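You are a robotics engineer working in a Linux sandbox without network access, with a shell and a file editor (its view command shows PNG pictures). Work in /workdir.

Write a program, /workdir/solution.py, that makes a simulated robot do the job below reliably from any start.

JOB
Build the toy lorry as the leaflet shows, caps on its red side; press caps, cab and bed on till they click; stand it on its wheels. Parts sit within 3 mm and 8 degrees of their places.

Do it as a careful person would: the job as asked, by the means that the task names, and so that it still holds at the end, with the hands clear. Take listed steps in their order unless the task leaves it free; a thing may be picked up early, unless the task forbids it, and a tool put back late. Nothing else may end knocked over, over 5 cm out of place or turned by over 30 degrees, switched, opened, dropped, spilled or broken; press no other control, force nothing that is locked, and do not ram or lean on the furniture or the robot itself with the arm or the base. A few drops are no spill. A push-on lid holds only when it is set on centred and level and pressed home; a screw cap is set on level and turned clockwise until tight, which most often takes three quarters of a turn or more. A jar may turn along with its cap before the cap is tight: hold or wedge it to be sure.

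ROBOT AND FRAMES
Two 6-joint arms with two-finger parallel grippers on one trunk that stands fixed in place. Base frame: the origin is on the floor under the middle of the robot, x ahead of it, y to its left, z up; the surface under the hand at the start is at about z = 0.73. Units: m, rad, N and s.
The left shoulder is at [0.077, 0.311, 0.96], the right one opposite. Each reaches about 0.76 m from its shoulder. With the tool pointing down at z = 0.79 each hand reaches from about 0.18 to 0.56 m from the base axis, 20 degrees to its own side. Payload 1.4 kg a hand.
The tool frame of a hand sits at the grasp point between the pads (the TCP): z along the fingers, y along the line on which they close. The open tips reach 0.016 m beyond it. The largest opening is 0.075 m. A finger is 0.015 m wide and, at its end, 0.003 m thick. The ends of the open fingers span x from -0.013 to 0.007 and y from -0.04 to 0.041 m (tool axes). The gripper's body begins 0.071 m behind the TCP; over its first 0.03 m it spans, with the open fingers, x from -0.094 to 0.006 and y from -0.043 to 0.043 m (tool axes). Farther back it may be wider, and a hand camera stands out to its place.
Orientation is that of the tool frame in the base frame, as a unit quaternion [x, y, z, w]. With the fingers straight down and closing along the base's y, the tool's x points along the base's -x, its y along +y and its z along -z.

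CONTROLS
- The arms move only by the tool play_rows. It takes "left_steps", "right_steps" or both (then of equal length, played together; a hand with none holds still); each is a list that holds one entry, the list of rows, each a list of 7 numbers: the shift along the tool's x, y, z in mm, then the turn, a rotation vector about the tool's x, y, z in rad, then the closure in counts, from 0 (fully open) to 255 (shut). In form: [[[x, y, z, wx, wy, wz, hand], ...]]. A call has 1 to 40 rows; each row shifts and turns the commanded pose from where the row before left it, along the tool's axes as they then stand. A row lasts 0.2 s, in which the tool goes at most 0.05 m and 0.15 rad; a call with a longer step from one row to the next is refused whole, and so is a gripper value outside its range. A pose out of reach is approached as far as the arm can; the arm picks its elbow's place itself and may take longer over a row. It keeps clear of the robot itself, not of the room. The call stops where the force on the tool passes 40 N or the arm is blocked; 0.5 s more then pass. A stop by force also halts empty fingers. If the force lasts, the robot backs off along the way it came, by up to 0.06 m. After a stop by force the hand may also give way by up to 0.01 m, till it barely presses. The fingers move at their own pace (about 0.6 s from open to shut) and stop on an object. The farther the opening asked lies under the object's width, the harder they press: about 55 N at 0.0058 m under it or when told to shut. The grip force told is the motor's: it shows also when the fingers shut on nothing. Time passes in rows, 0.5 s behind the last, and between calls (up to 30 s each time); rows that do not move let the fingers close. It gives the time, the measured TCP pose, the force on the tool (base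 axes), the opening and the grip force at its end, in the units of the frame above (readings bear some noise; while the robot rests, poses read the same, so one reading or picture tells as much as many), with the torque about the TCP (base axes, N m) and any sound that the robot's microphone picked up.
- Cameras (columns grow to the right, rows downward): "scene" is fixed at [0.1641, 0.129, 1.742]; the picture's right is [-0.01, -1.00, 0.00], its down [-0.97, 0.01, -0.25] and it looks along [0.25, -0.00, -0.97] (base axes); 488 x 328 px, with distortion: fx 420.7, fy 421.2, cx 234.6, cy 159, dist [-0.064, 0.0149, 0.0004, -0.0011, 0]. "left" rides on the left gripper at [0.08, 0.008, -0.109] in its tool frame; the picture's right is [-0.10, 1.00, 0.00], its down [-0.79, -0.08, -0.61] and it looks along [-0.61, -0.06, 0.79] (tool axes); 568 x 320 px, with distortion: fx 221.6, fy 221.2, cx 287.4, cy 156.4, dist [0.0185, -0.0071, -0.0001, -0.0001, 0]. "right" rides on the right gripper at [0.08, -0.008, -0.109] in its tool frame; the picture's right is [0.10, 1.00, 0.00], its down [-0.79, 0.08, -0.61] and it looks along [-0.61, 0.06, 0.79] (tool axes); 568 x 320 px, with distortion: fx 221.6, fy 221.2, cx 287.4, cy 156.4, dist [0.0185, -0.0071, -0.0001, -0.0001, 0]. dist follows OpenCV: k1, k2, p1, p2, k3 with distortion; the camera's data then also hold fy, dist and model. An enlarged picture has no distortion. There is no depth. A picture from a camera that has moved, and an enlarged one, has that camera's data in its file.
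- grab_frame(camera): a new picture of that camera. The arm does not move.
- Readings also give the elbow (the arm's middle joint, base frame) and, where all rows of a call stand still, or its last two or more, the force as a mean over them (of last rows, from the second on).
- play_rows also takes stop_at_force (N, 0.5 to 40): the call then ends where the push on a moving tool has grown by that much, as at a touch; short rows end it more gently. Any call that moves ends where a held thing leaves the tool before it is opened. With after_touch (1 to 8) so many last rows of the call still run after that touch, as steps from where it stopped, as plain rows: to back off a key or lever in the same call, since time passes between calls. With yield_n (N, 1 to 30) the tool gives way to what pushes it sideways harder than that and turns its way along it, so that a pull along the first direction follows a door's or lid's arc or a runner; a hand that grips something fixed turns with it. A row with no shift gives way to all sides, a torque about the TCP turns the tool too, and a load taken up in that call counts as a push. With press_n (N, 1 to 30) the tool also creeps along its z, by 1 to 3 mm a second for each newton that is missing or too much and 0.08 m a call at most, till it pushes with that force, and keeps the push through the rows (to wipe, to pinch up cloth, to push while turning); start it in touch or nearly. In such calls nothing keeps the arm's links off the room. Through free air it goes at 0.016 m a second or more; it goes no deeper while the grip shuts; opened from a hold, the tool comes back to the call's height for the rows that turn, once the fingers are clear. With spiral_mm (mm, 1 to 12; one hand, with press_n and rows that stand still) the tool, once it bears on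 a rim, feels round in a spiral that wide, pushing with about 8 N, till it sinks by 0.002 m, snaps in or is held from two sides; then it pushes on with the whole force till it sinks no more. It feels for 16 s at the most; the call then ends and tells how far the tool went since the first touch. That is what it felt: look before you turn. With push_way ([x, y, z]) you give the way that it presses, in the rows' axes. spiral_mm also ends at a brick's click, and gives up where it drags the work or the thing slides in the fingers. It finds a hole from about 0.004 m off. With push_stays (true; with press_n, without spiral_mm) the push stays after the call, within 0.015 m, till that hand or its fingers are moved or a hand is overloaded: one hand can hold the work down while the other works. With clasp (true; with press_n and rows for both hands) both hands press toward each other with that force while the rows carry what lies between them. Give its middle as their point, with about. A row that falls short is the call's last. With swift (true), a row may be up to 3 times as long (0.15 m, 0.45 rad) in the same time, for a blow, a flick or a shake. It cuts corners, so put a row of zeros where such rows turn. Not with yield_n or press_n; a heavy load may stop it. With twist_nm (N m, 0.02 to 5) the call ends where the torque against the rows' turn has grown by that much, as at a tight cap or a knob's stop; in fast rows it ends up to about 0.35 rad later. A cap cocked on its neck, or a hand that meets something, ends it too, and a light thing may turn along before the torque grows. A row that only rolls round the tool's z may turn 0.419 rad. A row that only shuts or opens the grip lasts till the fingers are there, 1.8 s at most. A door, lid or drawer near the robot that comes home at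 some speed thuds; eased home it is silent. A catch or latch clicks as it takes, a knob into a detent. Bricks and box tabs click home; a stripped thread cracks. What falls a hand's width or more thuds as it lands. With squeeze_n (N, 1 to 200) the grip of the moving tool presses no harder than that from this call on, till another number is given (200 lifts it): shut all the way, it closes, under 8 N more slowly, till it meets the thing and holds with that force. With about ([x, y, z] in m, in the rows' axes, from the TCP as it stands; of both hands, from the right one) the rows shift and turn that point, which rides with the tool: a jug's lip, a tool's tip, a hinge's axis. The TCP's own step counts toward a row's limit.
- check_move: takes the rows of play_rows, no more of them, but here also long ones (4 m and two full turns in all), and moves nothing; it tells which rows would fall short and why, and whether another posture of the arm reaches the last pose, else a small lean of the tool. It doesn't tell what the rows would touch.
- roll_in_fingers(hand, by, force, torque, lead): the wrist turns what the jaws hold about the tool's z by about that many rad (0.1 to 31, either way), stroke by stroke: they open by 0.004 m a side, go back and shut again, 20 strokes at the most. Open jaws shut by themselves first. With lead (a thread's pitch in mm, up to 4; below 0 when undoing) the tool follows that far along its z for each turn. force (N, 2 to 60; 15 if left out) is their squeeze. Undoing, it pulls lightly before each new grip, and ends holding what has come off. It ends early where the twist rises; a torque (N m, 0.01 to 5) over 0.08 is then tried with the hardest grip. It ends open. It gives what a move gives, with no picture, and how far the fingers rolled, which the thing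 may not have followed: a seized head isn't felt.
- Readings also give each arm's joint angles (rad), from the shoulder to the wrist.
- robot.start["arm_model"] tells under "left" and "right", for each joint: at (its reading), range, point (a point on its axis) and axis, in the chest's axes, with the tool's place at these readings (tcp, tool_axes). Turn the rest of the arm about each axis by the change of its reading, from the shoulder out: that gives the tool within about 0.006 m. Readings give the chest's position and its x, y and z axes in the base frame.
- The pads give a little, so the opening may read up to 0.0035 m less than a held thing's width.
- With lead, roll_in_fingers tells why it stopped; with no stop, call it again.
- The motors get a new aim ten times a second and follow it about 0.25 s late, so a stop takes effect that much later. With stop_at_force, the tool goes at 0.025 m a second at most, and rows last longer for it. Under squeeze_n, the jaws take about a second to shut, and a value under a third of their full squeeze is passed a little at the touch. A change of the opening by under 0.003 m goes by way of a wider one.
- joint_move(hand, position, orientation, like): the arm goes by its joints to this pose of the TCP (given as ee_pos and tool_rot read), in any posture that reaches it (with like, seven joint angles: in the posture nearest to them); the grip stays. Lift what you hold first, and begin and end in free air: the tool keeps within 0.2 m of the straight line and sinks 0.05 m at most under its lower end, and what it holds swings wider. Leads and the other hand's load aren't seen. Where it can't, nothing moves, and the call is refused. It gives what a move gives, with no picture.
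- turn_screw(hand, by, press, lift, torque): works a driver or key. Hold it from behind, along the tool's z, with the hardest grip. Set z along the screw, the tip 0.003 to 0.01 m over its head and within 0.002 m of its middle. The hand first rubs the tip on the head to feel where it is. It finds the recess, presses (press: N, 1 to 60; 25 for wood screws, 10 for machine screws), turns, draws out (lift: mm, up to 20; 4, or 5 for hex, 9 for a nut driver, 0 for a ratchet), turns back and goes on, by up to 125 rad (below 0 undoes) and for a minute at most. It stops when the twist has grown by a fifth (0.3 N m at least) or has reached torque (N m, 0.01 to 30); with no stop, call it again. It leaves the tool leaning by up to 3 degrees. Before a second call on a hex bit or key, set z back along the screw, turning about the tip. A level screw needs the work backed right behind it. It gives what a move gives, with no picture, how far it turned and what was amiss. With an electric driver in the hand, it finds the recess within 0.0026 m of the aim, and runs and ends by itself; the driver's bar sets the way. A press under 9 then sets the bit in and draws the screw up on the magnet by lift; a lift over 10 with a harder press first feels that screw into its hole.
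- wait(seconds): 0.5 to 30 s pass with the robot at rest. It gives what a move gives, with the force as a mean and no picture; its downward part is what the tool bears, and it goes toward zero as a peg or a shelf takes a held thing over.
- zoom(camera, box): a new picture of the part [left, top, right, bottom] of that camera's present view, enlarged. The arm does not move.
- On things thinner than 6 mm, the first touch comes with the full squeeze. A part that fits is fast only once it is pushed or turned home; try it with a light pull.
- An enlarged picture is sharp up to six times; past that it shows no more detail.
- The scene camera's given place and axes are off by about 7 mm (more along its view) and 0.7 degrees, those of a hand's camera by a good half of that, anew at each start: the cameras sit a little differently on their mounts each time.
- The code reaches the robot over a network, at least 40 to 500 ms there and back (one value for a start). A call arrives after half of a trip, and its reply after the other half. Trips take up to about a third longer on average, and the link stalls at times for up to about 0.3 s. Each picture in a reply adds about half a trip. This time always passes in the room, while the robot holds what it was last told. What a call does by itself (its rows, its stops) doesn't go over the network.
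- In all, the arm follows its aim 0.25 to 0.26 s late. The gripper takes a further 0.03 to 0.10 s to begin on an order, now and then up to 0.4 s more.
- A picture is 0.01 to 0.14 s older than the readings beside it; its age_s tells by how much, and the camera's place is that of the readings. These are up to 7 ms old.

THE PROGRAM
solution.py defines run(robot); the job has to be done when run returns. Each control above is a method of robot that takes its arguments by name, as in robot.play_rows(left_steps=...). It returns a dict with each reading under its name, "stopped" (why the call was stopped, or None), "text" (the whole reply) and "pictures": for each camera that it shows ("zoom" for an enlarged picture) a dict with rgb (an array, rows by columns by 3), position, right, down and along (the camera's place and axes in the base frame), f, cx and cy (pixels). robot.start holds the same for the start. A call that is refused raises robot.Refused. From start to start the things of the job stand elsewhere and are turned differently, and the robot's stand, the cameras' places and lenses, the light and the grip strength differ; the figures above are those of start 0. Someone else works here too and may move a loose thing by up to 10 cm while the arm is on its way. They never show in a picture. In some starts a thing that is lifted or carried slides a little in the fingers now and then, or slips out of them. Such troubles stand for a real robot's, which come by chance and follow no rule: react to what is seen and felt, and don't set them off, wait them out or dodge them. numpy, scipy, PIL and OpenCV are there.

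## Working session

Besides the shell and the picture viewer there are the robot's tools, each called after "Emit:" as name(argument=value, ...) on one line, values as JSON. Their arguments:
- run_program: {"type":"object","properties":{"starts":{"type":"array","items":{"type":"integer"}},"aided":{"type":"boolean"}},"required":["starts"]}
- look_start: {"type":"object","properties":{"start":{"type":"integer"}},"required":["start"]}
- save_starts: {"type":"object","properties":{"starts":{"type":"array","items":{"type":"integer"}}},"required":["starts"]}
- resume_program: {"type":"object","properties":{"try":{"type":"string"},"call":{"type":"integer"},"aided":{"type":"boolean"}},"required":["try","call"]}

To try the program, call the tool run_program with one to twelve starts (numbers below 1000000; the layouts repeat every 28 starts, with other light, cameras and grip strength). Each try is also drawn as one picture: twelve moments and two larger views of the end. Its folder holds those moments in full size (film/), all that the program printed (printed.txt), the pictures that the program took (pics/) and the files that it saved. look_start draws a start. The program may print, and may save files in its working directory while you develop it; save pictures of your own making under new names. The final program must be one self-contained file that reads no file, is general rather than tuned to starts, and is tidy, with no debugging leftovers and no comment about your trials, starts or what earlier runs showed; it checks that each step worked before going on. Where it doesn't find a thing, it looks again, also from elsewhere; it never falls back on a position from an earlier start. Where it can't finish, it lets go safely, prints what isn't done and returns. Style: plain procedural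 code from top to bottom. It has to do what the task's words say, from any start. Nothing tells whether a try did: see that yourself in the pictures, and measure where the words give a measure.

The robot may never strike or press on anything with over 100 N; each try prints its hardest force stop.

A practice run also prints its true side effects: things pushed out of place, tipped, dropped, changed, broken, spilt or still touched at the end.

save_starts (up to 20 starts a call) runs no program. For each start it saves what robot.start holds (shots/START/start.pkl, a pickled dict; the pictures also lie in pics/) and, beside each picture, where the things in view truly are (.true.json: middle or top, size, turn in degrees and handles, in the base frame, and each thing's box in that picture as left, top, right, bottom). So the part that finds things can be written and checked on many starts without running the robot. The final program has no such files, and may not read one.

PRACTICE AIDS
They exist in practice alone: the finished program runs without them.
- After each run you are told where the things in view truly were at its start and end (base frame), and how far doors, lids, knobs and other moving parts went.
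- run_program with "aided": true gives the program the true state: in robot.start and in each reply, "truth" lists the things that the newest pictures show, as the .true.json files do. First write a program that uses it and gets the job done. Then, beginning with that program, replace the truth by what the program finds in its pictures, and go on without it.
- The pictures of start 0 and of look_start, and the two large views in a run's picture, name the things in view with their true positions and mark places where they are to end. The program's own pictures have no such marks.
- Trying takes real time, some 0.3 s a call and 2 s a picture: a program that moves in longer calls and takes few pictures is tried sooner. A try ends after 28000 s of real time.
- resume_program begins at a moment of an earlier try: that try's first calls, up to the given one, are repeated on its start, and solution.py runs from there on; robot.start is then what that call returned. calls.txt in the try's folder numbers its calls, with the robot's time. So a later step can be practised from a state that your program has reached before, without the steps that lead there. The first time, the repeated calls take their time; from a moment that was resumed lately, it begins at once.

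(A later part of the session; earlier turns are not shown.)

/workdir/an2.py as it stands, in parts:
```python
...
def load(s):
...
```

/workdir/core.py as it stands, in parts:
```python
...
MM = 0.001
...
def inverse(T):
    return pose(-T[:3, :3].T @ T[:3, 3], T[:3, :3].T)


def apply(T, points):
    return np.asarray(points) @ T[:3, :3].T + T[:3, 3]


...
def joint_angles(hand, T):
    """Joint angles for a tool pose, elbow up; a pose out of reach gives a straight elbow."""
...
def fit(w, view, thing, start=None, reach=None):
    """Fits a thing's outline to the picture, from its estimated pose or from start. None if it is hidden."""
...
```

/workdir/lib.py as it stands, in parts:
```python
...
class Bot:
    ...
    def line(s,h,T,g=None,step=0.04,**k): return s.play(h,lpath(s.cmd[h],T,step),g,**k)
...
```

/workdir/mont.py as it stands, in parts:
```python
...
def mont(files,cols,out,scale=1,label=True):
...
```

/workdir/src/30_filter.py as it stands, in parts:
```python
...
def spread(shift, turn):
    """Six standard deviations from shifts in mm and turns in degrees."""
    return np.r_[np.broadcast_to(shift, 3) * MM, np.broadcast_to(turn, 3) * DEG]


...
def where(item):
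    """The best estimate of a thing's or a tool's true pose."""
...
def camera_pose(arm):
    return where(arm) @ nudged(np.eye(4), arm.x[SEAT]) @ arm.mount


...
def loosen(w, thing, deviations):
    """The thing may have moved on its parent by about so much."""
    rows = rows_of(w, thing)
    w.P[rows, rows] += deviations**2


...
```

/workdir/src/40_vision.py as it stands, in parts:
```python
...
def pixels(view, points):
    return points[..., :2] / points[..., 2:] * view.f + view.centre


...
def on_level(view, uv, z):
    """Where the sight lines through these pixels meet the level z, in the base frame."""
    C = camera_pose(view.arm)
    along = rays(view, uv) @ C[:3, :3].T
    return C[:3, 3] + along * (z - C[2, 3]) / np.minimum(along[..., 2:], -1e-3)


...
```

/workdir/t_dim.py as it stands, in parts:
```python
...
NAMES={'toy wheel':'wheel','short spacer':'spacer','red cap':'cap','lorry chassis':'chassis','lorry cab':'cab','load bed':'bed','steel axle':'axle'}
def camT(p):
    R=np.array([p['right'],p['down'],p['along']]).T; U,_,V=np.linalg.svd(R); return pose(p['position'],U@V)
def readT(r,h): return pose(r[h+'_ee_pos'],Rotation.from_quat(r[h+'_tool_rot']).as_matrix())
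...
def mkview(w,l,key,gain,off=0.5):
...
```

```bash
cd /workdir && cat t_dim.py && cat lib.py && cat mont.py && nproc && free -g
```

```text
from core import *
import core,pickle,sys
from mont import mont
np.set_printoptions(precision=3,suppress=True,linewidth=200)
NAMES={'toy wheel':'wheel','short spacer':'spacer','red cap':'cap','lorry chassis':'chassis','lorry cab':'cab','load bed':'bed','steel axle':'axle'}
def camT(p):
    R=np.array([p['right'],p['down'],p['along']]).T; U,_,V=np.linalg.svd(R); return pose(p['position'],U@V)
def readT(r,h): return pose(r[h+'_ee_pos'],Rotation.from_quat(r[h+'_tool_rot']).as_matrix())
def world():
    w=SimpleNamespace(things=[],arms={})
    for k,h in enumerate(HANDS):
        w.arms[h]=SimpleNamespace(kind='arm',hand=h,x=np.zeros(24),rows=np.arange(24)+24*k,q=np.array([0,.4,1.5,1.2,0,0.]),mount=None)
    w.P=np.zeros((48,48)); reset_filter(w)
    w.table=add_thing(w,'table',None,pose((0,0,.73)),spread(0,0)); return w
def mkview(w,l,key,gain,off=0.5):
    arm=w.arms[l['h']]; p=l[key]
    if arm.mount is None: arm.mount=inverse(readT(l['r'],l['h']))@camT(p)
    note_joints(w,arm,joint_angles(l['h'],camT(p)@inverse(arm.mount)))
    rgb=p['rgb']
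    if 'dist' in p:
        K=np.array([[p['f'],0,p['cx']-off],[0,p['fy'],p['cy']-off],[0,0,1]]); K2=K.copy(); K2[1,1]=p['f']
        rgb=cv2.undistort(rgb,K,np.array(p['dist']),None,K2)
    return SimpleNamespace(arm=arm,rgb=(rgb*gain).astype(np.float32),f=p['f'],centre=np.array([p['cx'],p['cy']])-off,opening=l['r'][l['h']+'_width'])
def draw(w,view,things=None,scale=2,gam=0.7):
    im=np.clip(255*(view.rgb[:,:,::-1]/255)**gam,0,255).astype(np.uint8); im=cv2.resize(im,None,fx=scale,fy=scale,interpolation=cv2.INTER_CUBIC)
    C=camera_pose(view.arm)
    for t in things or w.things:
        if not t.shapes: continue
        p,n,k,sh=outline(view,t,inverse(C)@where(t),solids_in_view(w,view,t))
        for u in pixels(view,p): cv2.circle(im,tuple(int(x) for x in np.rint((u+.5)*scale-.5)),1,(0,255,0),-1)
    return im
def truth_things(w,log,extra=()):
    seen={}
    for l in log:
        for t in l['truth']:
            if t['name'] in NAMES: seen[tuple(t['centre'])]=t
    ax=[t for t in seen.values() if t['name']=='steel axle']
    c=np.mean([t['centre'] for t in ax],0)
    jig=add_thing(w,'jig',w.table,pose((c[0],c[1],0),turn_z(ax[0]['yaw']*DEG)),spread((.3,.3,0.05),0.05))
    for s in (-1,1): add_thing(w,'axle',jig,pose((s*AXLE_X,0,JIG_TOP)),spread(0.2,0.1))
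    for t in seen.values():
        k=NAMES[t['name']]
        if k!='axle': add_thing(w,k,w.table,pose((*t['centre'][:2],0),turn_z(t['yaw']*DEG)),spread((.4,.4,.05),(.05,.05,0 if k in ROUND else .4)))
def gains(log,h):
    c=np.median(np.concatenate([l['pic']['rgb'][20:130,150:420].reshape(-1,3) for l in log if l['h']==h]),0); return c.mean()/c
if __name__=='__main__':
    import time
    log=pickle.load(open(f'runs/008_start{sys.argv[1]}/log.pkl','rb'))
    w=world(); truth_things(w,log); G={h:gains(log,h) for h in HANDS}; print(G)
    order=['wheel','bed','cab','chassis','jig','cap','spacer','axle']
    for rep in range(2):
      ims=[]; t0=time.time()
      for i,l in enumerate(log):
        for key in ['pic','zoom']:
            v=mkview(w,l,key,G[l['h']]); out=''
            for t in sorted(w.things[1:],key=lambda t:order.index(t.kind)):
                f=fit(w,v,t)
                if f is None or f.share<0.3: continue
                good=f.support>0.6 and f.surprise<6 and t.kind not in('jig',)
                if good: accept(w,t,f)
                out+=' %s %.2f/%.1f'%(t.kind[:3],f.support,f.surprise)
            if rep and key=='zoom': print(i,out); ims.append(draw(w,v,scale=1.5))
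      print(time.time()-t0)
    for a in w.arms.values(): print(a.x[:6]/DEG,a.x[FLEX]*1e3,a.x[SEAT][:3]/MM,a.x[SEAT][3:]/DEG)
    pickle.dump((w,G),open('v/w.pkl','wb'))
    mont([ims[int(i)] for i in sys.argv[2:]],2,'v/m.png')
import numpy as np, cv2, pickle, time
from scipy.spatial.transform import Rotation
np.set_printoptions(precision=4,suppress=True,linewidth=200)
SIDE={'left':-1.0,'right':1.0}
BASE={'left':np.array([0.06,0.3,0.96]),'right':np.array([0.06,-0.3,0.96])}
UPPER=0.264; FORE=np.hypot(0.06,0.245); BEND=np.arctan2(0.06,0.245); WRIST=0.074
TIP=np.array([0.044,0,0.1663])
LO=np.array([-2.58,-1.5359,0.0349,-1.5359,-1.5359,-2.0595]); HI=np.array([2.58,2.0595,3.0543,1.5359,1.5359,2.0595])
def rot(v): return Rotation.from_rotvec(v).as_matrix()
def rotvec(R): return Rotation.from_matrix(R).as_rotvec()
def rx(a): c,s=np.cos(a),np.sin(a); return np.array([[1,0,0],[0,c,-s],[0,s,c]])
def ry(a): c,s=np.cos(a),np.sin(a); return np.array([[c,0,s],[0,1,0],[-s,0,c]])
def rz(a): c,s=np.cos(a),np.sin(a); return np.array([[c,-s,0],[s,c,0],[0,0,1]])
def pose(R,p):
    T=np.eye(4); T[:3,:3]=R; T[:3,3]=p; return T
def inv(T): return pose(T[:3,:3].T,-T[:3,:3].T@T[:3,3])
def links(h,q):
    A=rz(q[0]); th=q[1]+q[2]+q[3]
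    d=lambda t: A@np.array([np.sin(t),0,np.cos(t)])
    s=BASE[h]+A@[0.02,0,0]; e=s+UPPER*d(q[1]); f=e+FORE*d(q[1]+q[2]-BEND); w=f+WRIST*d(th)
    R=A@ry(th)@rx(q[4])@rz(q[5])
    return s,e,f,w,pose(R,w+R@TIP)
def fk(h,q): return links(h,q)[4]
def ik(h,T):
    R=T[:3,:3]; w=T[:3,3]-R@TIP-BASE[h]
    a=np.arctan2(w[1],w[0]); M=rz(-a)@R
    b=-np.arcsin(np.clip(M[1,2],-1,1)); th=np.arctan2(M[0,2],M[2,2])%(2*np.pi); c=np.arctan2(M[1,0],M[1,1])
    r=np.hypot(w[0],w[1])-0.02-WRIST*np.sin(th); z=w[2]-WRIST*np.cos(th)
    k=(r*r+z*z-UPPER**2-FORE**2)/(2*UPPER*FORE)
    if abs(k)>1: return None
    e=np.arccos(k); s=np.arctan2(r,z)-np.arctan2(FORE*np.sin(e),UPPER+FORE*np.cos(e))
    return np.array([a,s,e+BEND,th-s-e-BEND,b,c])
def ok(q,m=0.03): return q is not None and np.all(q>LO+m) and np.all(q<HI-m)
def read_pose(r,h): return pose(Rotation.from_quat(r[h+'_tool_rot']).as_matrix(),r[h+'_ee_pos'])
def read_q(r,h):
    j=r[h+'_joint angles']; s=SIDE[h]
    return np.array([s*j[0],j[1],j[3],j[4],s*(j[5]-np.pi/2),s*j[6]])
def tool(p,yaw=0,pitch=0,roll=0):
    "fingers down, leaning away by pitch toward heading yaw"
    return pose(rz(yaw)@ry(np.pi-pitch)@rz(roll),p)
def row(A,B,g):
    D=inv(A)@B
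    return [float(x) for x in np.r_[D[:3,3]*1000,rotvec(D[:3,:3])]]+[int(g)]
def jpath(h,A,B,step=0.04,turn=0.13):
    qa,qb=ik(h,A),ik(h,B)
    for n in range(1,200):
        P=[A]+[fk(h,qa+(qb-qa)*k/n) for k in range(1,n)]+[B]
        if all(np.linalg.norm(a[:3,3]-b[:3,3])<step and np.linalg.norm(rotvec(a[:3,:3].T@b[:3,:3]))<turn for a,b in zip(P,P[1:])): return P[1:]
def lpath(A,B,step=0.04,turn=0.13):
    v=rotvec(A[:3,:3].T@B[:3,:3]); d=B[:3,3]-A[:3,3]
    n=int(max(np.linalg.norm(v)/turn,np.linalg.norm(d)/step))+1
    return [pose(A[:3,:3]@rot(v*k/n),A[:3,3]+d*k/n) for k in range(1,n+1)]
class Bot:
    def __init__(s,robot):
        s.robot=robot; s.r=robot.start; s.cmd={h:read_pose(s.r,h) for h in SIDE}; s.g={h:0 for h in SIDE}
    def play(s,h,P,g=None,**k):
        if g is not None: s.g[h]=g
        for i in range(0,len(P),40):
            Q=[s.cmd[h]]+P[i:i+40]
            s.r=s.robot.play_rows(**{h+'_steps':[[row(a,b,s.g[h]) for a,b in zip(Q,Q[1:])]]},**k)
            s.cmd[h]=Q[-1]
            if s.r['stopped']: print('STOP',s.r['stopped']); break
        return s.r
    def go(s,h,T,g=None,**k): return s.play(h,jpath(h,s.cmd[h],T),g,**k)
    def line(s,h,T,g=None,step=0.04,**k): return s.play(h,lpath(s.cmd[h],T,step),g,**k)
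def camT(p): return pose(np.array([p['right'],p['down'],p['along']]).T,p['position'])
def proj_px(p,X):
    C=camT(p); v=(np.asarray(X)-C[:3,3])@C[:3,:3]
    return np.array([p['f']*v[...,0]/v[...,2]+p['cx'],p.get('fy',p['f'])*v[...,1]/v[...,2]+p['cy']]).T
import sys,cv2,numpy as np,glob
def mont(files,cols,out,scale=1,label=True):
    ims=[cv2.imread(f) if isinstance(f,str) else f for f in files]
    ims=[cv2.resize(i,None,fx=scale,fy=scale,interpolation=cv2.INTER_CUBIC if scale>1 else cv2.INTER_AREA) for i in ims]
    h=max(i.shape[0] for i in ims); w=max(i.shape[1] for i in ims)
    rows=(len(ims)+cols-1)//cols
    m=np.zeros((rows*h,cols*w,3),np.uint8)
    for k,i in enumerate(ims):
        if label and isinstance(files[k],str):
            i=i.copy(); cv2.putText(i,files[k].split('/')[-1][:-4],(3,12),0,0.45,(0,255,255),1)
        m[k//cols*h:k//cols*h+i.shape[0],k%cols*w:k%cols*w+i.shape[1]]=i
    cv2.imwrite(out,m)
if __name__=='__main__':
    mont(sys.argv[4:],int(sys.argv[2]),sys.argv[1],float(sys.argv[3]))
2
               total        used        free      shared  buff/cache   available
Mem:               3           0           3           0           0           3
Swap:              0           0           0
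```

```bash
cd /workdir && ls; ls shots/0 shots/0/pics; cat shots/0/pics/*scene*.true.json | head -c 3500; ls runs; ls runs/003_start4/pics | head -50
```

```text
__pycache__
an1.py
an2.py
an3.py
build.py
core.py
kin0.py
lib.py
meas.py
mont.py
pics
runs
shots
solution.py
src
start0
t_dim.py
v
shots/0:
pics
start.pkl

shots/0/pics:
000_left.json
000_left.png
000_left.true.json
000_right.json
000_right.png
000_right.true.json
000_scene.json
000_scene.png
000_scene.true.json
{"time_s": 0.0, "things": [{"name": "lorry chassis", "centre": [0.557, -0.081, 0.742], "size": [0.17, 0.044, 0.025], "yaw": -95.0, "tilt": 0, "foot_top_z": [0.73, 0.755], "box": [284, 96, 353, 121]}, {"name": "steel axle", "centre": [0.5, 0.115, 0.799], "size": [0.012, 0.012, 0.122], "yaw": -90.0, "tilt": 0, "foot_top_z": [0.738, 0.86], "box": [240, 113, 244, 132]}, {"name": "toy wheel", "centre": [0.386, 0.287, 0.737], "size": [0.052, 0.052, 0.014], "yaw": 50.0, "tilt": 0, "foot_top_z": [0.73, 0.744], "box": [161, 165, 183, 187]}, {"name": "short spacer", "centre": [0.525, 0.187, 0.737], "size": [0.011, 0.011, 0.014], "yaw": 155.0, "tilt": 0, "foot_top_z": [0.73, 0.744], "box": [211, 118, 215, 125]}, {"name": "toy wheel", "centre": [0.464, 0.497, 0.737], "size": [0.052, 0.052, 0.014], "yaw": -38.0, "tilt": 0, "foot_top_z": [0.73, 0.744], "box": [78, 136, 100, 156]}, {"name": "short spacer", "centre": [0.331, 0.445, 0.737], "size": [0.011, 0.011, 0.014], "yaw": -121.0, "tilt": 0, "foot_top_z": [0.73, 0.744], "box": [103, 196, 109, 201]}, {"name": "steel axle", "centre": [0.5, 0.005, 0.799], "size": [0.012, 0.012, 0.122], "yaw": -90.0, "tilt": 0, "foot_top_z": [0.738, 0.86], "box": [284, 113, 293, 132]}, {"name": "toy wheel", "centre": [0.284, 0.368, 0.737], "size": [0.052, 0.052, 0.014], "yaw": -120.0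, "tilt": 0, "foot_top_z": [0.73, 0.744], "box": [125, 207, 149, 229]}, {"name": "short spacer", "centre": [0.548, 0.253, 0.737], "size": [0.011, 0.011, 0.014], "yaw": 114.0, "tilt": 0, "foot_top_z": [0.73, 0.744], "box": [184, 110, 189, 116]}, {"name": "toy wheel", "centre": [0.39, 0.05, 0.737], "size": [0.052, 0.052, 0.014], "yaw": -10.0, "tilt": 0, "foot_top_z": [0.73, 0.744], "box": [258, 162, 280, 184]}, {"name": "short spacer", "centre": [0.293, 0.287, 0.737], "size": [0.011, 0.011, 0.014], "yaw": 14.0, "tilt": 0, "foot_top_z": [0.73, 0.744]}, {"name": "red cap", "centre": [0.235, -0.123, 0.737], "size": [0.012, 0.012, 0.015], "yaw": -151.0, "tilt": 0, "foot_top_z": [0.73, 0.745], "box": [340, 234, 347, 240]}, {"name": "red cap", "centre": [0.47, -0.187, 0.737], "size": [0.012, 0.012, 0.015], "yaw": 27.0, "tilt": 0, "foot_top_z": [0.73, 0.745], "box": [359, 138, 365, 144]}, {"name": "lorry cab", "centre": [0.334, 0.167, 0.755], "size": [0.06, 0.046, 0.05], "yaw": -44.0, "tilt": 0, "foot_top_z": [0.73, 0.78], "box": [205, 181, 236, 213]}, {"name": "load bed", "centre": [0.321, -0.043, 0.744], "size": [0.1, 0.054, 0.028], "yaw": -25.0, "tilt": 0, "foot_top_z": [0.73, 0.758], "box": [289, 176, 328, 225]}]}002_start1
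003_start4
004_start4
005_start12
005_start4
005_start5
006_start4
007_start4
008_start1
008_start4
009_start5
000_left.json
000_left.png
000_right.json
000_right.png
000_scene.json
000_scene.png
001_zoom.json
001_zoom.png
002_zoom.json
002_zoom.png
003_zoom.json
003_zoom.png
004_zoom.json
004_zoom.png
005_zoom.json
005_zoom.png
006_zoom.json
006_zoom.png
007_zoom.json
007_zoom.png
008_zoom.json
008_zoom.png
009_zoom.json
009_zoom.png
010_zoom.json
010_zoom.png
011_zoom.json
011_zoom.png
```

View /workdir/start0/pics/000_scene.png

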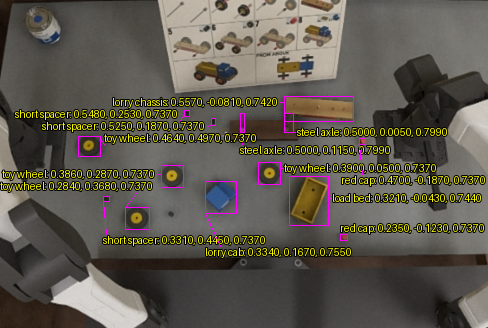

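```bash
cd /workdir && python3 - <<'E'
import pickle,cv2
from mont import mont
for s in (1,4):
    log=pickle.load(open(f'runs/008_start{s}/log.pkl','rb'))
    print(s,[(i,l['h'][0],l['name'][-7:]) for i,l in enumerate(log)])
E
python3 t_dim.py 1 0 1 | tail -60
```

```text
1 [(0, 'r', 'chassis'), (1, 'r', 'chassis'), (2, 'r', 'chassis'), (3, 'r', 'chassis'), (4, 'r', 'red cap'), (5, 'r', 'red cap'), (6, 'r', 'red cap'), (7, 'r', 'red cap'), (8, 'r', 'rry cab'), (9, 'r', 'rry cab'), (10, 'r', 'oad bed'), (11, 'r', 'oad bed'), (12, 'r', 'oad bed'), (13, 'l', 'el axle'), (14, 'l', 'el axle'), (15, 'l', 'y wheel'), (16, 'l', 'y wheel'), (17, 'l', 'y wheel'), (18, 'l', 'y wheel'), (19, 'l', ' spacer'), (20, 'l', ' spacer'), (21, 'l', 'red cap'), (22, 'l', 'red cap'), (23, 'l', 'red cap'), (24, 'l', 'red cap')]
4 [(0, 'r', 'chassis'), (1, 'r', 'chassis'), (2, 'r', 'chassis'), (3, 'r', 'el axle'), (4, 'r', 'red cap'), (5, 'r', 'red cap'), (6, 'r', 'red cap'), (7, 'r', 'rry cab'), (8, 'r', 'oad bed'), (9, 'l', ' spacer')]
{'left': array([0.918, 0.981, 1.122]), 'right': array([0.896, 0.99 , 1.144])}
9.911571025848389
0  whe 0.82/0.4 cab 0.93/0.3 cha 0.98/0.8 jig 0.76/1.2 spa 0.71/0.7
1  cha 0.97/2.5 jig 0.50/1.0 cap 1.00/0.6 spa 0.67/0.2 axl 0.95/1.6
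2  whe 0.96/0.7 cha 0.96/0.6 cap 1.00/0.5 cap 1.00/0.7 spa 0.70/0.5
3  whe 1.00/0.2 whe 1.00/0.3 whe 0.77/0.4 cab 1.00/0.7 cha 0.96/1.7 jig 0.78/1.2 cap 1.00/0.2 spa 0.68/0.1 spa 0.75/0.7 spa 0.75/0.4 axl 0.97/0.1 axl 0.97/0.6
4  cap 0.71/6.6
5  cap 0.06/3.5
6  cap 0.86/7.1
7  cap 0.01/1.2
8  cab 0.92/2.7
9  cab 0.90/3.8
10  bed 0.74/1.6 cap 1.00/0.6
11  bed 1.00/3.8
12  bed 0.76/12.1 cap 0.12/0.1
13  jig 0.84/4.4 spa 1.00/1.1 spa 1.00/1.4 axl 0.94/1.8
14  spa 1.00/1.4 axl 0.99/0.5 axl 0.71/0.9
15  whe 1.00/1.2 spa 1.00/0.5
16  whe 0.99/1.5 spa 1.00/0.9
17  whe 1.00/1.2 spa 1.00/0.2
18  whe 1.00/2.8 spa 0.98/0.5 spa 1.00/1.0
19  spa 0.98/0.7
20  spa 0.70/1.6
21  cap 1.00/1.1
22  cap 1.00/1.6
23  cap 1.00/1.7
24  cap 0.99/1.8
12.0794997215271
[-0.14  -2.338  1.741 -1.81   0.206 -0.723] [ 0.     2.494 -0.921 16.102 15.413  0.   ] [0.045 0.987 6.692] [-0.23  -0.225 -0.045]
[ 1.615 -4.225  2.139 -3.158  2.217  1.525] [  0.      4.647   1.09   20.109 -50.775   0.   ] [-2.533  3.652  5.669] [-0.654 -0.192  0.019]
```

```bash
cd /workdir && python3 t_dim.py 1 0 1 2 3 10 12 13 14 >/dev/null
```

```text
(no output)
```

View /workdir/v/m.png

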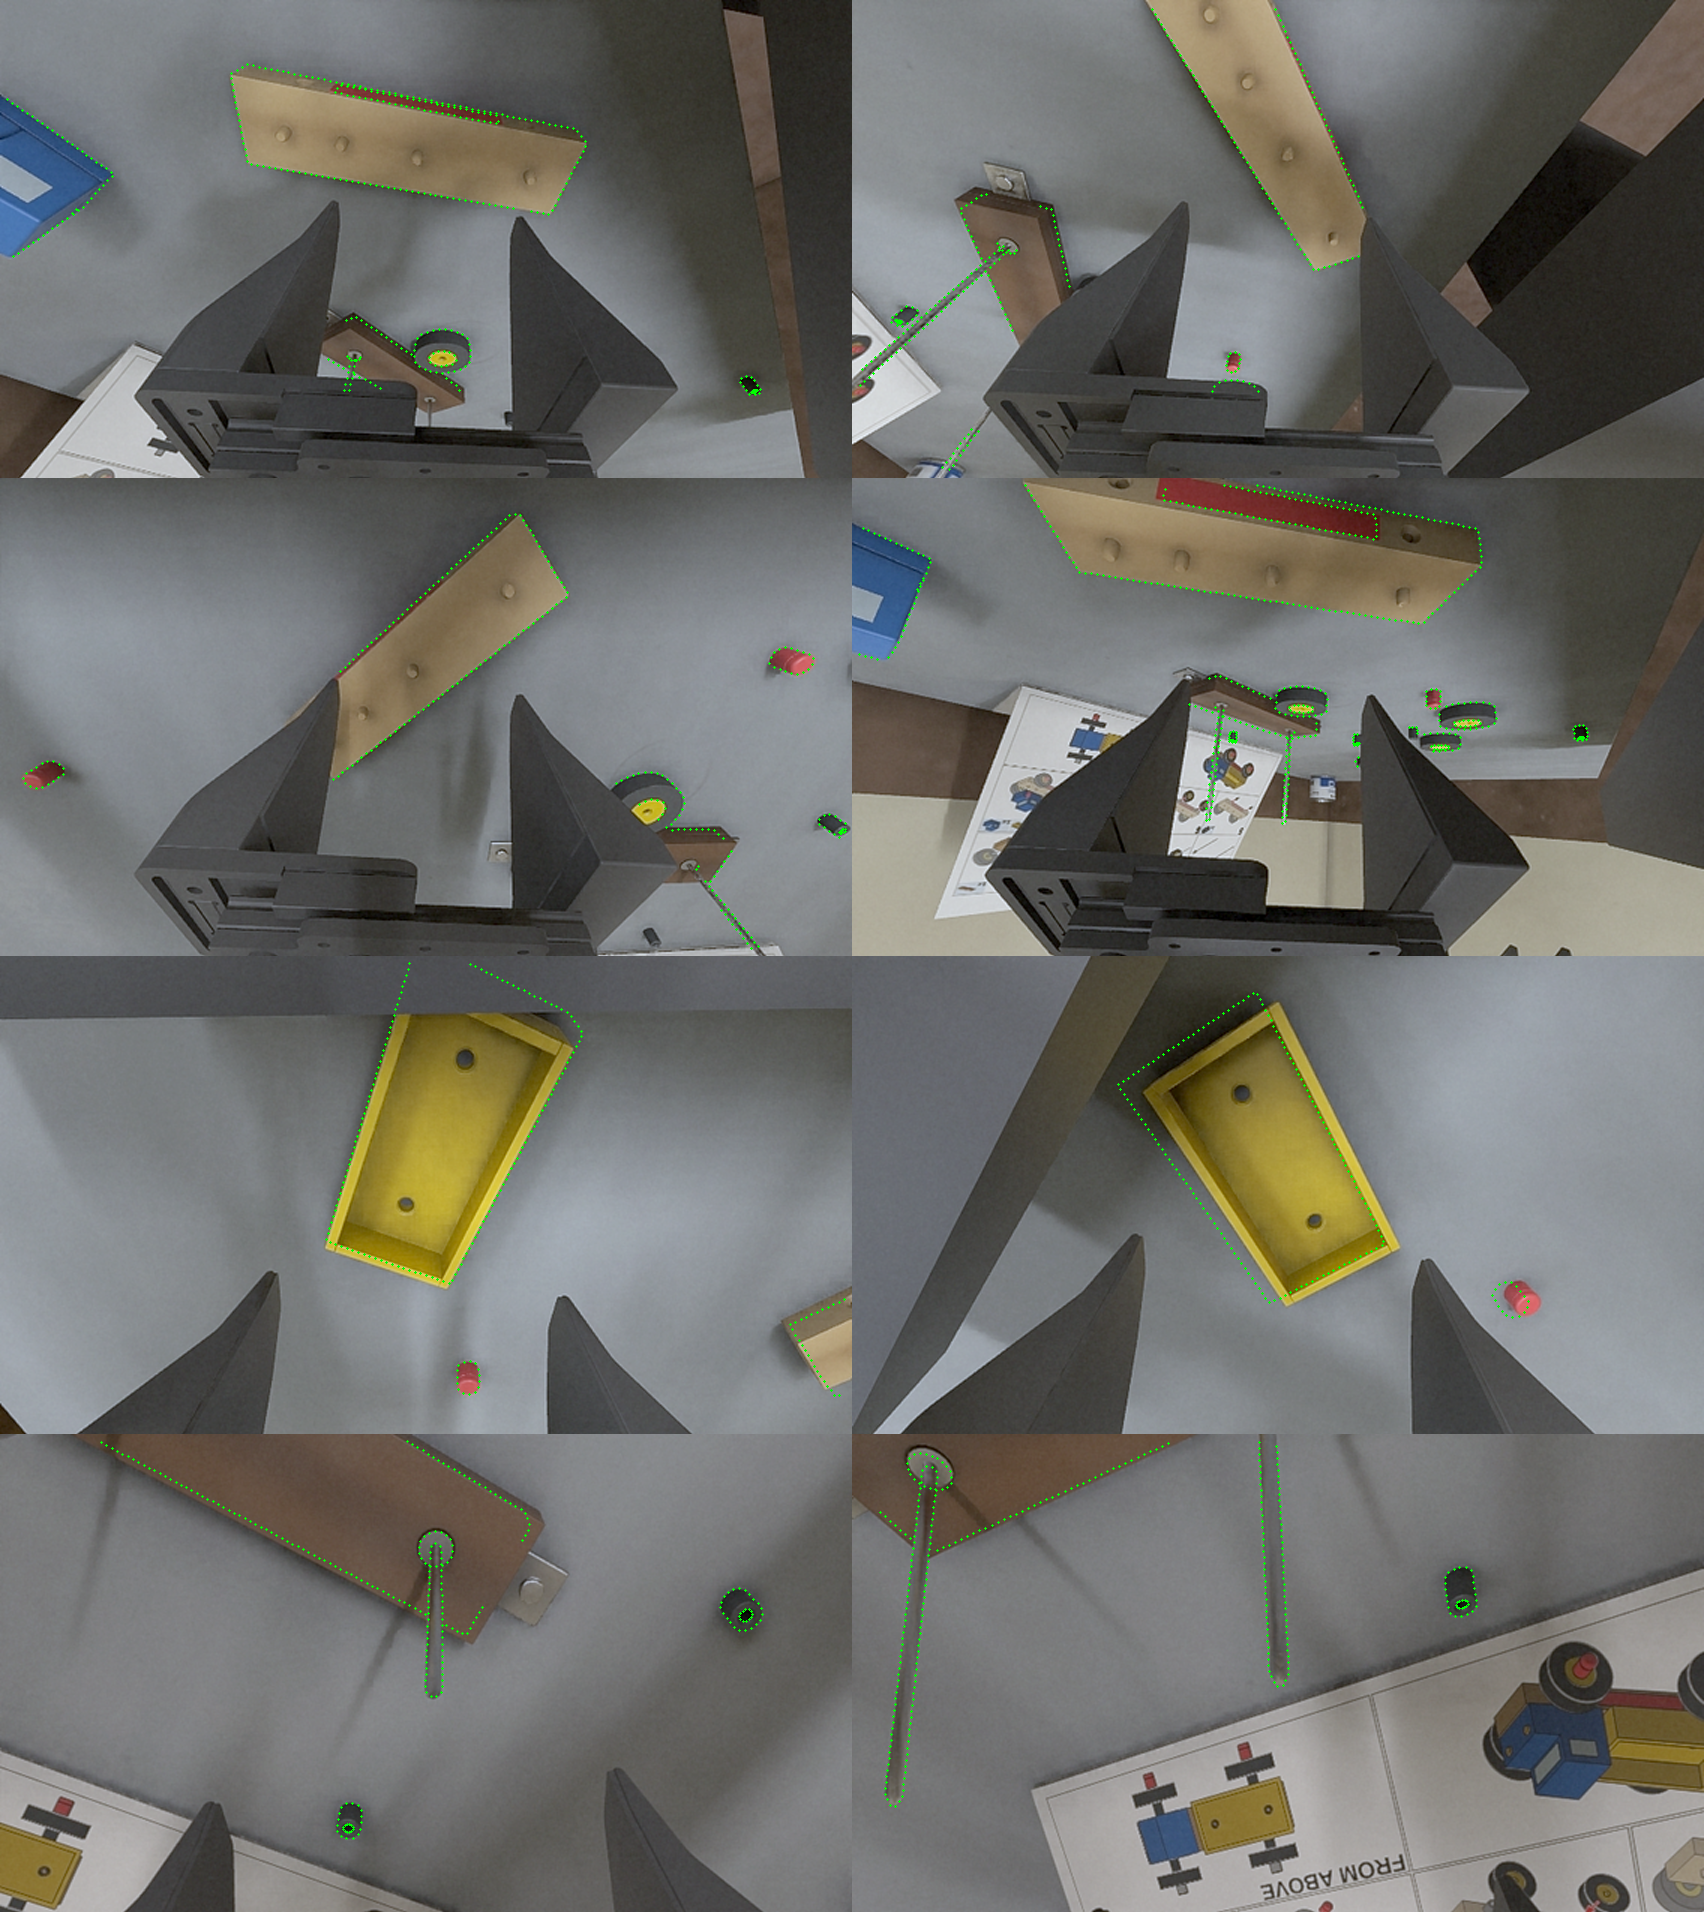

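```bash
cd /workdir && cat > t_rect.py <<'E'
from t_dim import *
log=pickle.load(open('runs/008_start1/log.pkl','rb'))
w,G=pickle.load(open('v/w.pkl','rb'))
def rect(i,kind,o,ex,ey,xr,yr,s=7,free=True):
    l=log[i]; v=mkview(w,l,'zoom',G[l['h']]); t=[t for t in w.things if t.kind==kind][0]
    T=where(t)
    if free:
        P=w.P.copy(); loosen(w,t,spread(4,2)); f=fit(w,v,t); f=fit(w,v,t,f.pose,4); T=f.pose; w.P=P; print(kind,f.support)
    X,Y=np.meshgrid(np.arange(xr[0],xr[1],1/s),np.arange(yr[1],yr[0],-1/s))
    p=(np.array(o)+X[...,None]*np.array(ex)+Y[...,None]*np.array(ey))*MM
    uv=pixels(v,apply(inverse(camera_pose(v.arm))@T,p))
    im=cv2.remap(v.rgb,uv.astype(np.float32),None,cv2.INTER_CUBIC); im=np.clip(255*(np.maximum(im,0)[:,:,::-1]/220)**.8,0,255).astype(np.uint8)
    for x in range(-100,101,5):
        if xr[0]<=x<xr[1]:
            u=int((x-xr[0])*s); cv2.line(im,(u,0),(u,14 if x%10==0 else 7),(0,255,0)); 
            if x%10==0: cv2.putText(im,str(x),(u-8,26),0,.4,(0,255,0)); im[::6,u]=(0,255,0)
    for y in range(-100,101,5):
        if yr[0]<y<yr[1]: vv=int((yr[1]-y)*s); im[vv,::6]=(0,255,0); cv2.putText(im,str(y),(0,vv),0,.4,(0,255,0))
    return im
ims=[rect(3,'chassis',(0,0,18),(1,0,0),(0,1,0),(-100,100),(-12,12)),
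 rect(3,'chassis',(0,0,25),(1,0,0),(0,1,0),(-100,100),(-12,12)),
 rect(0,'chassis',(0,0,25),(1,0,0),(0,1,0),(-100,100),(-12,12)),
 rect(3,'chassis',(0,-22,0),(1,0,0),(0,0,1),(-100,100),(-4,22)),
 rect(11,'bed',(0,0,8),(1,0,0),(0,1,0),(-100,100),(-12,12)),
 rect(13,'jig',(0,0,20),(1,0,0),(0,1,0),(-100,100),(-32,32),free=False)]
cv2.imwrite('v/m.png',np.vstack(ims))
E
python3 t_rect.py
```

```text
chassis 0.9504950495049505
chassis 0.9504950495049505
chassis 0.9846938775510204
chassis 0.9504950495049505
bed 1.0
```

View /workdir/v/m.png

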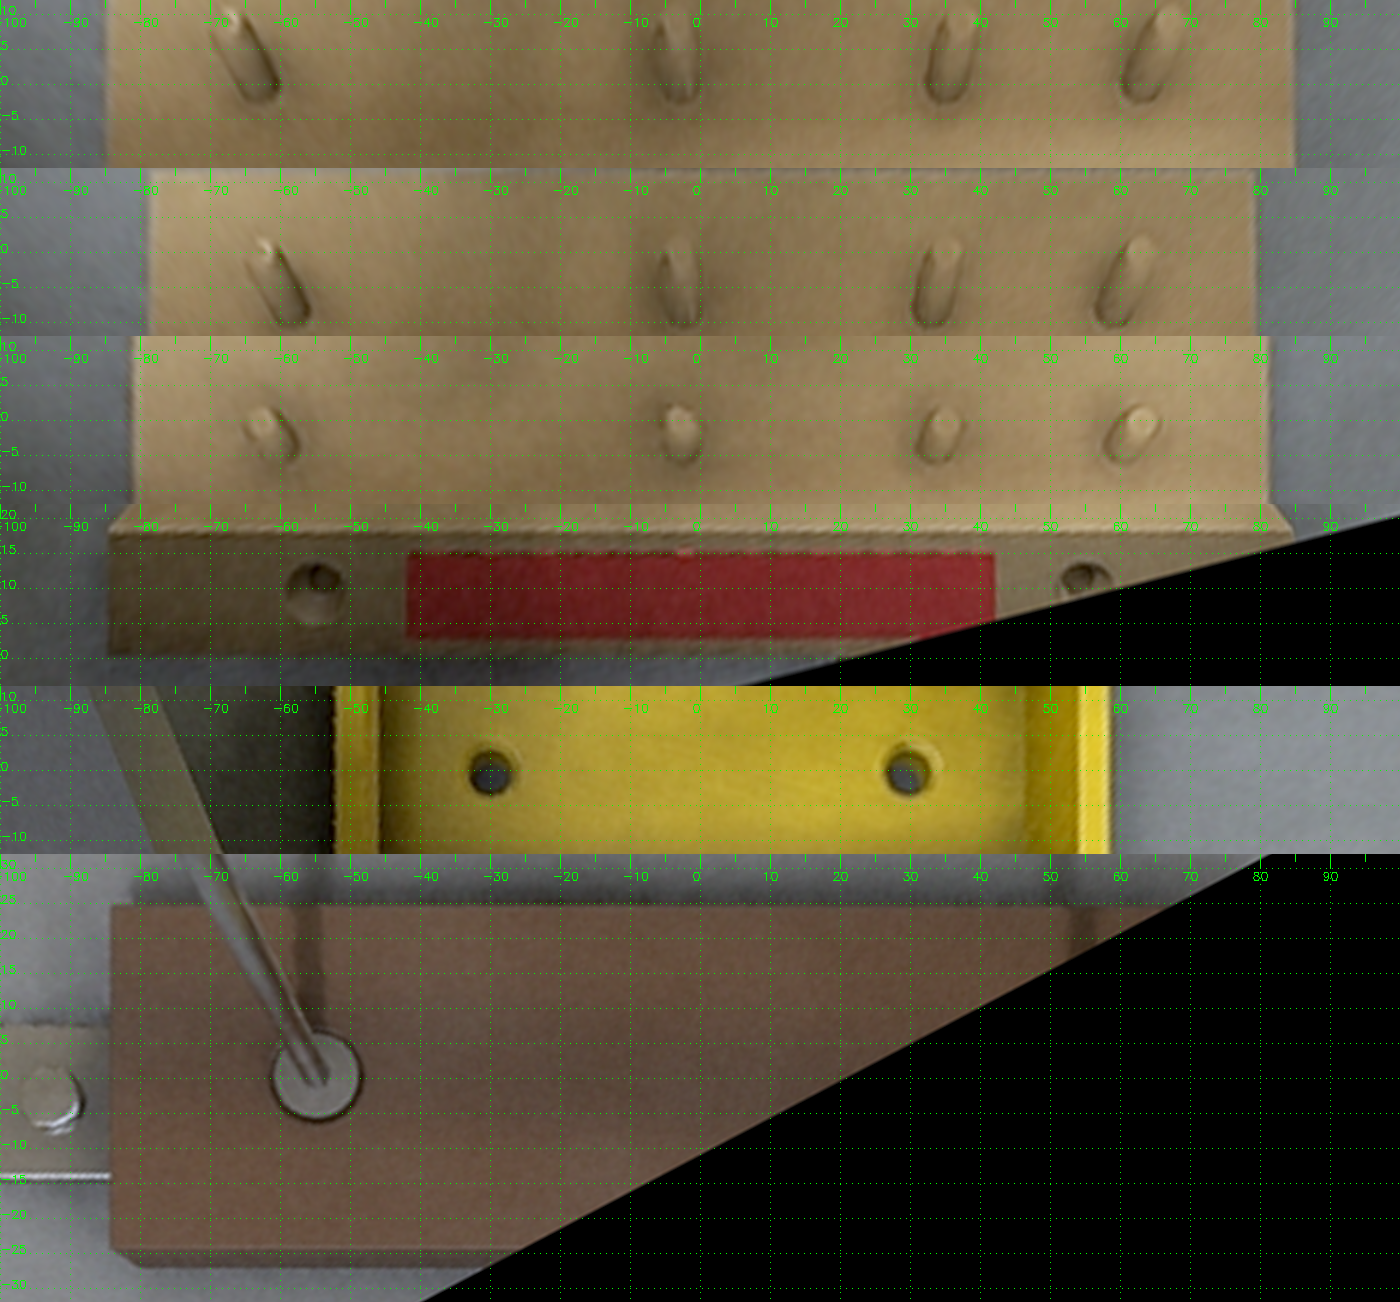

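```bash
cd /workdir && cat > t_stand.py <<'E'
from t_dim import *
log=pickle.load(open('runs/008_start1/log.pkl','rb'))
w,G=pickle.load(open('v/w.pkl','rb'))
def line(i,pts):
    l=log[i]; v=mkview(w,l,'zoom',G[l['h']]); C=camera_pose(v.arm)
    print(i,C[:3,3],v.arm.q)
    for p in pts:
        uv=(np.array(p)+.5)/1.5-.5
        print([on_level(v,uv,z).round(3).tolist() for z in (.8,.85,.9)])
line(10,[(0,1019-956),(850,1008-956)])
line(12,[(1163-852,0),(853-852,1420-956),(1110-852,0),(0,1385-956)])
for i in (4,5,6,7,11,12): l=log[i]; print(i,joint_angles('right',readT(l['r'],'right')))
E
python3 t_stand.py; python3 - <<'E'
import sys; sys.path.insert(0,'/workdir')
from mont import mont
mont([f'/workdir/shots/{i}/pics/000_scene.png' for i in (1,2,3,7,8,11)],3,'/workdir/v/m.png',1.15)
E
```

```text
10 [ 0.153 -0.311  0.938] [-0.097 -0.061  2.462  0.714  0.003  0.01 ]
[[0.181, -0.415, 0.8], [0.171, -0.378, 0.85], [0.161, -0.34, 0.9]]
[[0.179, -0.223, 0.8], [0.17, -0.255, 0.85], [0.16, -0.287, 0.9]]
12 [ 0.193 -0.27   0.95 ] [-0.365  0.068  2.402  0.823 -0.114  0.627]
[[0.171, -0.28, 0.8], [0.178, -0.277, 0.85], [0.186, -0.273, 0.9]]
[[0.156, -0.475, 0.8], [0.169, -0.406, 0.85], [0.181, -0.338, 0.9]]
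[[0.161, -0.288, 0.8], [0.172, -0.282, 0.85], [0.182, -0.276, 0.9]]
[[0.151, -0.458, 0.8], [0.165, -0.395, 0.85], [0.179, -0.332, 0.9]]
4 [0.011 0.497 1.964 0.672 0.006 0.007]
5 [ 0.104  0.45   2.039  0.643  0.    -0.792]
6 [-0.166  0.576  1.888  0.817 -0.127  0.714]
7 [ 0.004  0.126  2.609 -0.196  0.001  0.006]
11 [ 0.063 -0.112  2.513  0.732 -0.001 -0.725]
12 [-0.376  0.068  2.402  0.825 -0.111  0.615]
```

View /workdir/v/m.png

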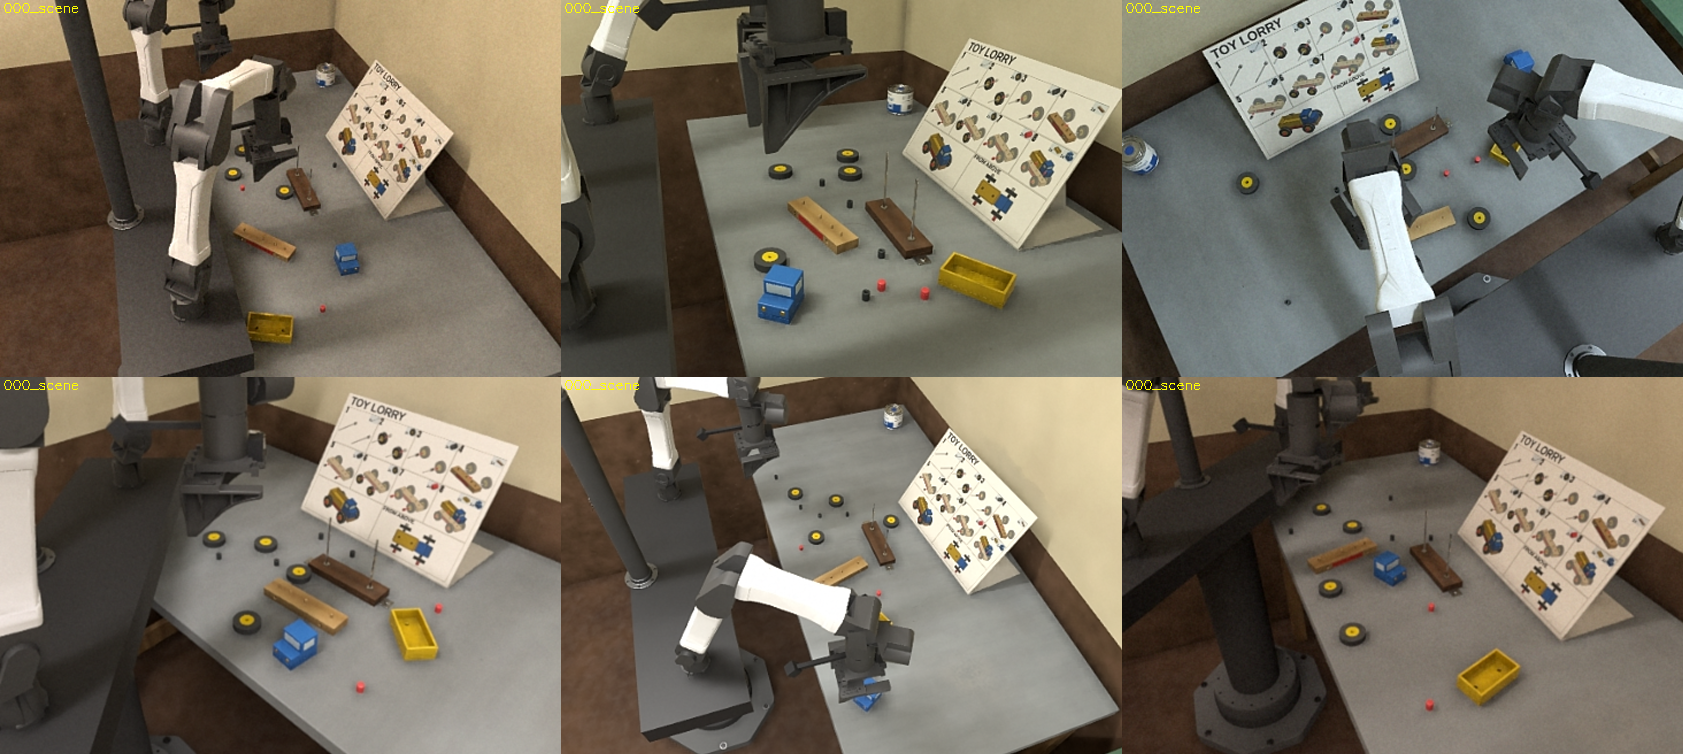

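```bash
cd /workdir && cat > t_stand.py <<'E'
from t_dim import *
def ray(s,u,v):
    p=pickle.load(open(f'shots/{s}/start.pkl','rb'))['pictures']['scene']
    K=np.array([[p['f'],0,p['cx']],[0,p['fy'],p['cy']],[0,0,1]])
    x=cv2.undistortPoints(np.array([[[u/1.15,v/1.15]]],float),K,np.array(p['dist'])).ravel()
    C=camT(p); return C[:3,3],C[:3,:3]@np.r_[x,1]
def lev(s,u,v,zs):
    o,d=ray(s,u,v); return [(o+d*(z-o[2])/d[2]).round(3).tolist() for z in zs]
zs=(.86,.893,.92)
print('FR',lev(8,751-561,707-377,zs),lev(1,254,352,zs))
print('FR low',lev(8,751-561,720-377,zs),lev(1,253,368,zs))
print('BR',lev(8,638-561,731-377,zs))
print('FL',lev(8,700-561,465-377,zs),lev(2,652-561,98,zs))
print('pole',lev(8,641-561,577-377,zs),lev(1,123,217,zs))
print('leaflet 2',lev(2,903-561,153,[.73]),lev(2,1020-561,249,[.73]),lev(2,968-561,38,[.995]))
print('leaflet 8',lev(8,898-561,503-377,[.73]),lev(8,970-561,596-377,[.73]),lev(8,948-561,429-377,[.995]),lev(8,1037-561,517-377,[.995]),lev(8,1022-561,576-377,[.73]))
print('leaflet 11',lev(11,1458-1122,541-377,[.73]),lev(11,1563-1122,641-377,[.73]),lev(11,1521-1122,431-377,[.995]),lev(11,1666-1122,509-377,[.995]),lev(11,1633-1122,616-377,[.73]))
import json
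for s in range(14):
    T=json.load(open(f'shots/{s}/pics/000_scene.true.json'))['things']
    print(s,[(t['name'],t['centre'],t['yaw']) for t in T if t['name'] not in NAMES or 'axle' in t['name']])
E
python3 t_stand.py
```

```text
FR [[0.16, -0.457, 0.86], [0.161, -0.471, 0.893], [0.163, -0.483, 0.92]] [[0.161, -0.431, 0.86], [0.157, -0.45, 0.893], [0.154, -0.465, 0.92]]
FR low [[0.154, -0.486, 0.86], [0.155, -0.499, 0.893], [0.157, -0.51, 0.92]] [[0.151, -0.462, 0.86], [0.147, -0.48, 0.893], [0.144, -0.494, 0.92]]
BR [[-0.086, -0.437, 0.86], [-0.076, -0.452, 0.893], [-0.069, -0.464, 0.92]]
FL [[0.169, 0.396, 0.86], [0.17, 0.354, 0.893], [0.171, 0.32, 0.92]] [[0.164, 0.481, 0.86], [0.167, 0.363, 0.893], [0.169, 0.266, 0.92]]
pole [[-0.048, -0.014, 0.86], [-0.04, -0.043, 0.893], [-0.033, -0.066, 0.92]] [[-0.059, 0.008, 0.86], [-0.055, -0.028, 0.893], [-0.051, -0.057, 0.92]]
leaflet 2 [[0.732, 0.243, 0.73]] [[0.733, -0.202, 0.73]] [[0.903, 0.273, 0.995]]
leaflet 8 [[0.782, 0.151, 0.73]] [[0.834, -0.269, 0.73]] [[0.924, 0.163, 0.995]] [[0.977, -0.245, 0.995]] [[1.022, -0.253, 0.73]]
leaflet 11 [[0.608, 0.16, 0.73]] [[0.884, -0.108, 0.73]] [[0.709, 0.268, 0.995]] [[0.987, -0.025, 0.995]] [[1.017, 0.018, 0.73]]
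0 [('steel axle', [0.5, 0.115, 0.799], -90.0), ('steel axle', [0.5, 0.005, 0.799], -90.0)]
1 [('steel axle', [0.45, 0.165, 0.799], -90.0), ('steel axle', [0.45, 0.055, 0.799], -90.0)]
2 [('steel axle', [0.55, -0.035, 0.799], -90.0), ('steel axle', [0.55, -0.145, 0.799], -90.0)]
3 [('steel axle', [0.55, 0.065, 0.799], -90.0), ('steel axle', [0.55, -0.045, 0.799], -90.0)]
4 [('steel axle', [0.55, 0.015, 0.799], -90.0), ('steel axle', [0.55, -0.095, 0.799], -90.0)]
5 [('steel axle', [0.5, 0.015, 0.799], -90.0), ('steel axle', [0.5, -0.095, 0.799], -90.0)]
6 [('steel axle', [0.5, 0.065, 0.799], -90.0), ('steel axle', [0.5, -0.045, 0.799], -90.0), ('leaflet', [0.738, 0.125, 0.863], -92.0)]
7 [('steel axle', [0.484, 0.152, 0.799], -45.0), ('steel axle', [0.562, 0.074, 0.799], -45.0), ('small enamel tin', [0.318, 0.728, 0.766], -45.0)]
8 [('steel axle', [0.65, 0.065, 0.799], -90.0), ('steel axle', [0.65, -0.045, 0.799], -90.0)]
9 [('steel axle', [0.5, 0.115, 0.799], -90.0), ('steel axle', [0.5, 0.005, 0.799], -90.0)]
10 [('steel axle', [0.55, -0.035, 0.799], -90.0), ('steel axle', [0.55, -0.145, 0.799], -90.0)]
11 [('steel axle', [0.555, 0.081, 0.799], -45.0), ('steel axle', [0.633, 0.004, 0.799], -45.0)]
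12 [('steel axle', [0.5, 0.015, 0.799], -90.0), ('steel axle', [0.5, -0.095, 0.799], -90.0), ('leaflet', [0.674, 0.001, 0.863], -94.0)]
13 [('steel axle', [0.45, -0.035, 0.799], -90.0), ('steel axle', [0.45, -0.145, 0.799], -90.0), ('leaflet', [0.693, -0.036, 0.863], -94.0)]
```

```bash
cd /workdir && cat > t_fing.py <<'E'
from t_dim import *
log=pickle.load(open('runs/007_start4/log.pkl','rb'))
for i,l in enumerate(log): print(i,type(l), l.keys() if hasattr(l,'keys') else [type(x) for x in l])
E
python3 t_fing.py | tail -6; ls runs/007_start4/pics | tail -30; cat runs/007_start4/solution.py 2>/dev/null | tail -30; ls runs/007_start4
```

```text
7 <class 'dict'> dict_keys(['r', 'pic'])
8 <class 'dict'> dict_keys(['r', 'pic'])
9 <class 'dict'> dict_keys(['r', 'pic'])
10 <class 'dict'> dict_keys(['r', 'pic'])
11 <class 'dict'> dict_keys(['r', 'pic'])
12 <class 'dict'> dict_keys(['r', 'pic'])
000_right.json
000_right.png
000_scene.json
000_scene.png
003_zoom.json
003_zoom.png
004_zoom.json
004_zoom.png
008_zoom.json
008_zoom.png
009_zoom.json
009_zoom.png
013_zoom.json
013_zoom.png
014_zoom.json
014_zoom.png
017_zoom.json
017_zoom.png
018_zoom.json
018_zoom.png
022_zoom.json
022_zoom.png
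023_zoom.json
023_zoom.png
025_zoom.json
025_zoom.png
027_zoom.json
027_zoom.png
030_zoom.json
030_zoom.png
import sys; sys.path.append('/workdir')
from lib import *
def run(robot):
    b=Bot(robot); log=[]
    sc=robot.start['pictures']['scene']
    def z(cam,u,w):
        r=robot.zoom(camera=cam,box=[float(max(0,u[0]-w)),float(max(0,u[1]-w*.56)),float(u[0]+w),float(min(320,u[1]+w*.56))])
        log.append(dict(r=b.r,pic=r['pictures']['zoom']))
    p=np.array([0.35,-0.3,0.93]); d=p-sc['position']; az=np.arctan2(d[1],d[0])
    for yaw in [az-np.pi/2,az]:
        for g in [0,255]:
            T=tool(p,yaw); b.go('right',T,g); b.play('right',[T]*4)
            z('scene',proj_px(sc,p+[0,0,0.085]),130)
            z('scene',proj_px(sc,p+[0,0,0.025]),70)
    b.go('right',tool(p,0),255); b.play('right',[tool(p,0)]*2)
    z('right',[284,160],284); z('right',[284,145],48)
    for g in [200,128,0]:
        b.play('right',[tool(p,0)]*4,g); z('right',[284,160],130)
    pickle.dump(log,open('log.pkl','wb'))
calls.txt
film
film.png
log.pkl
pics
printed.txt
solution.py
```

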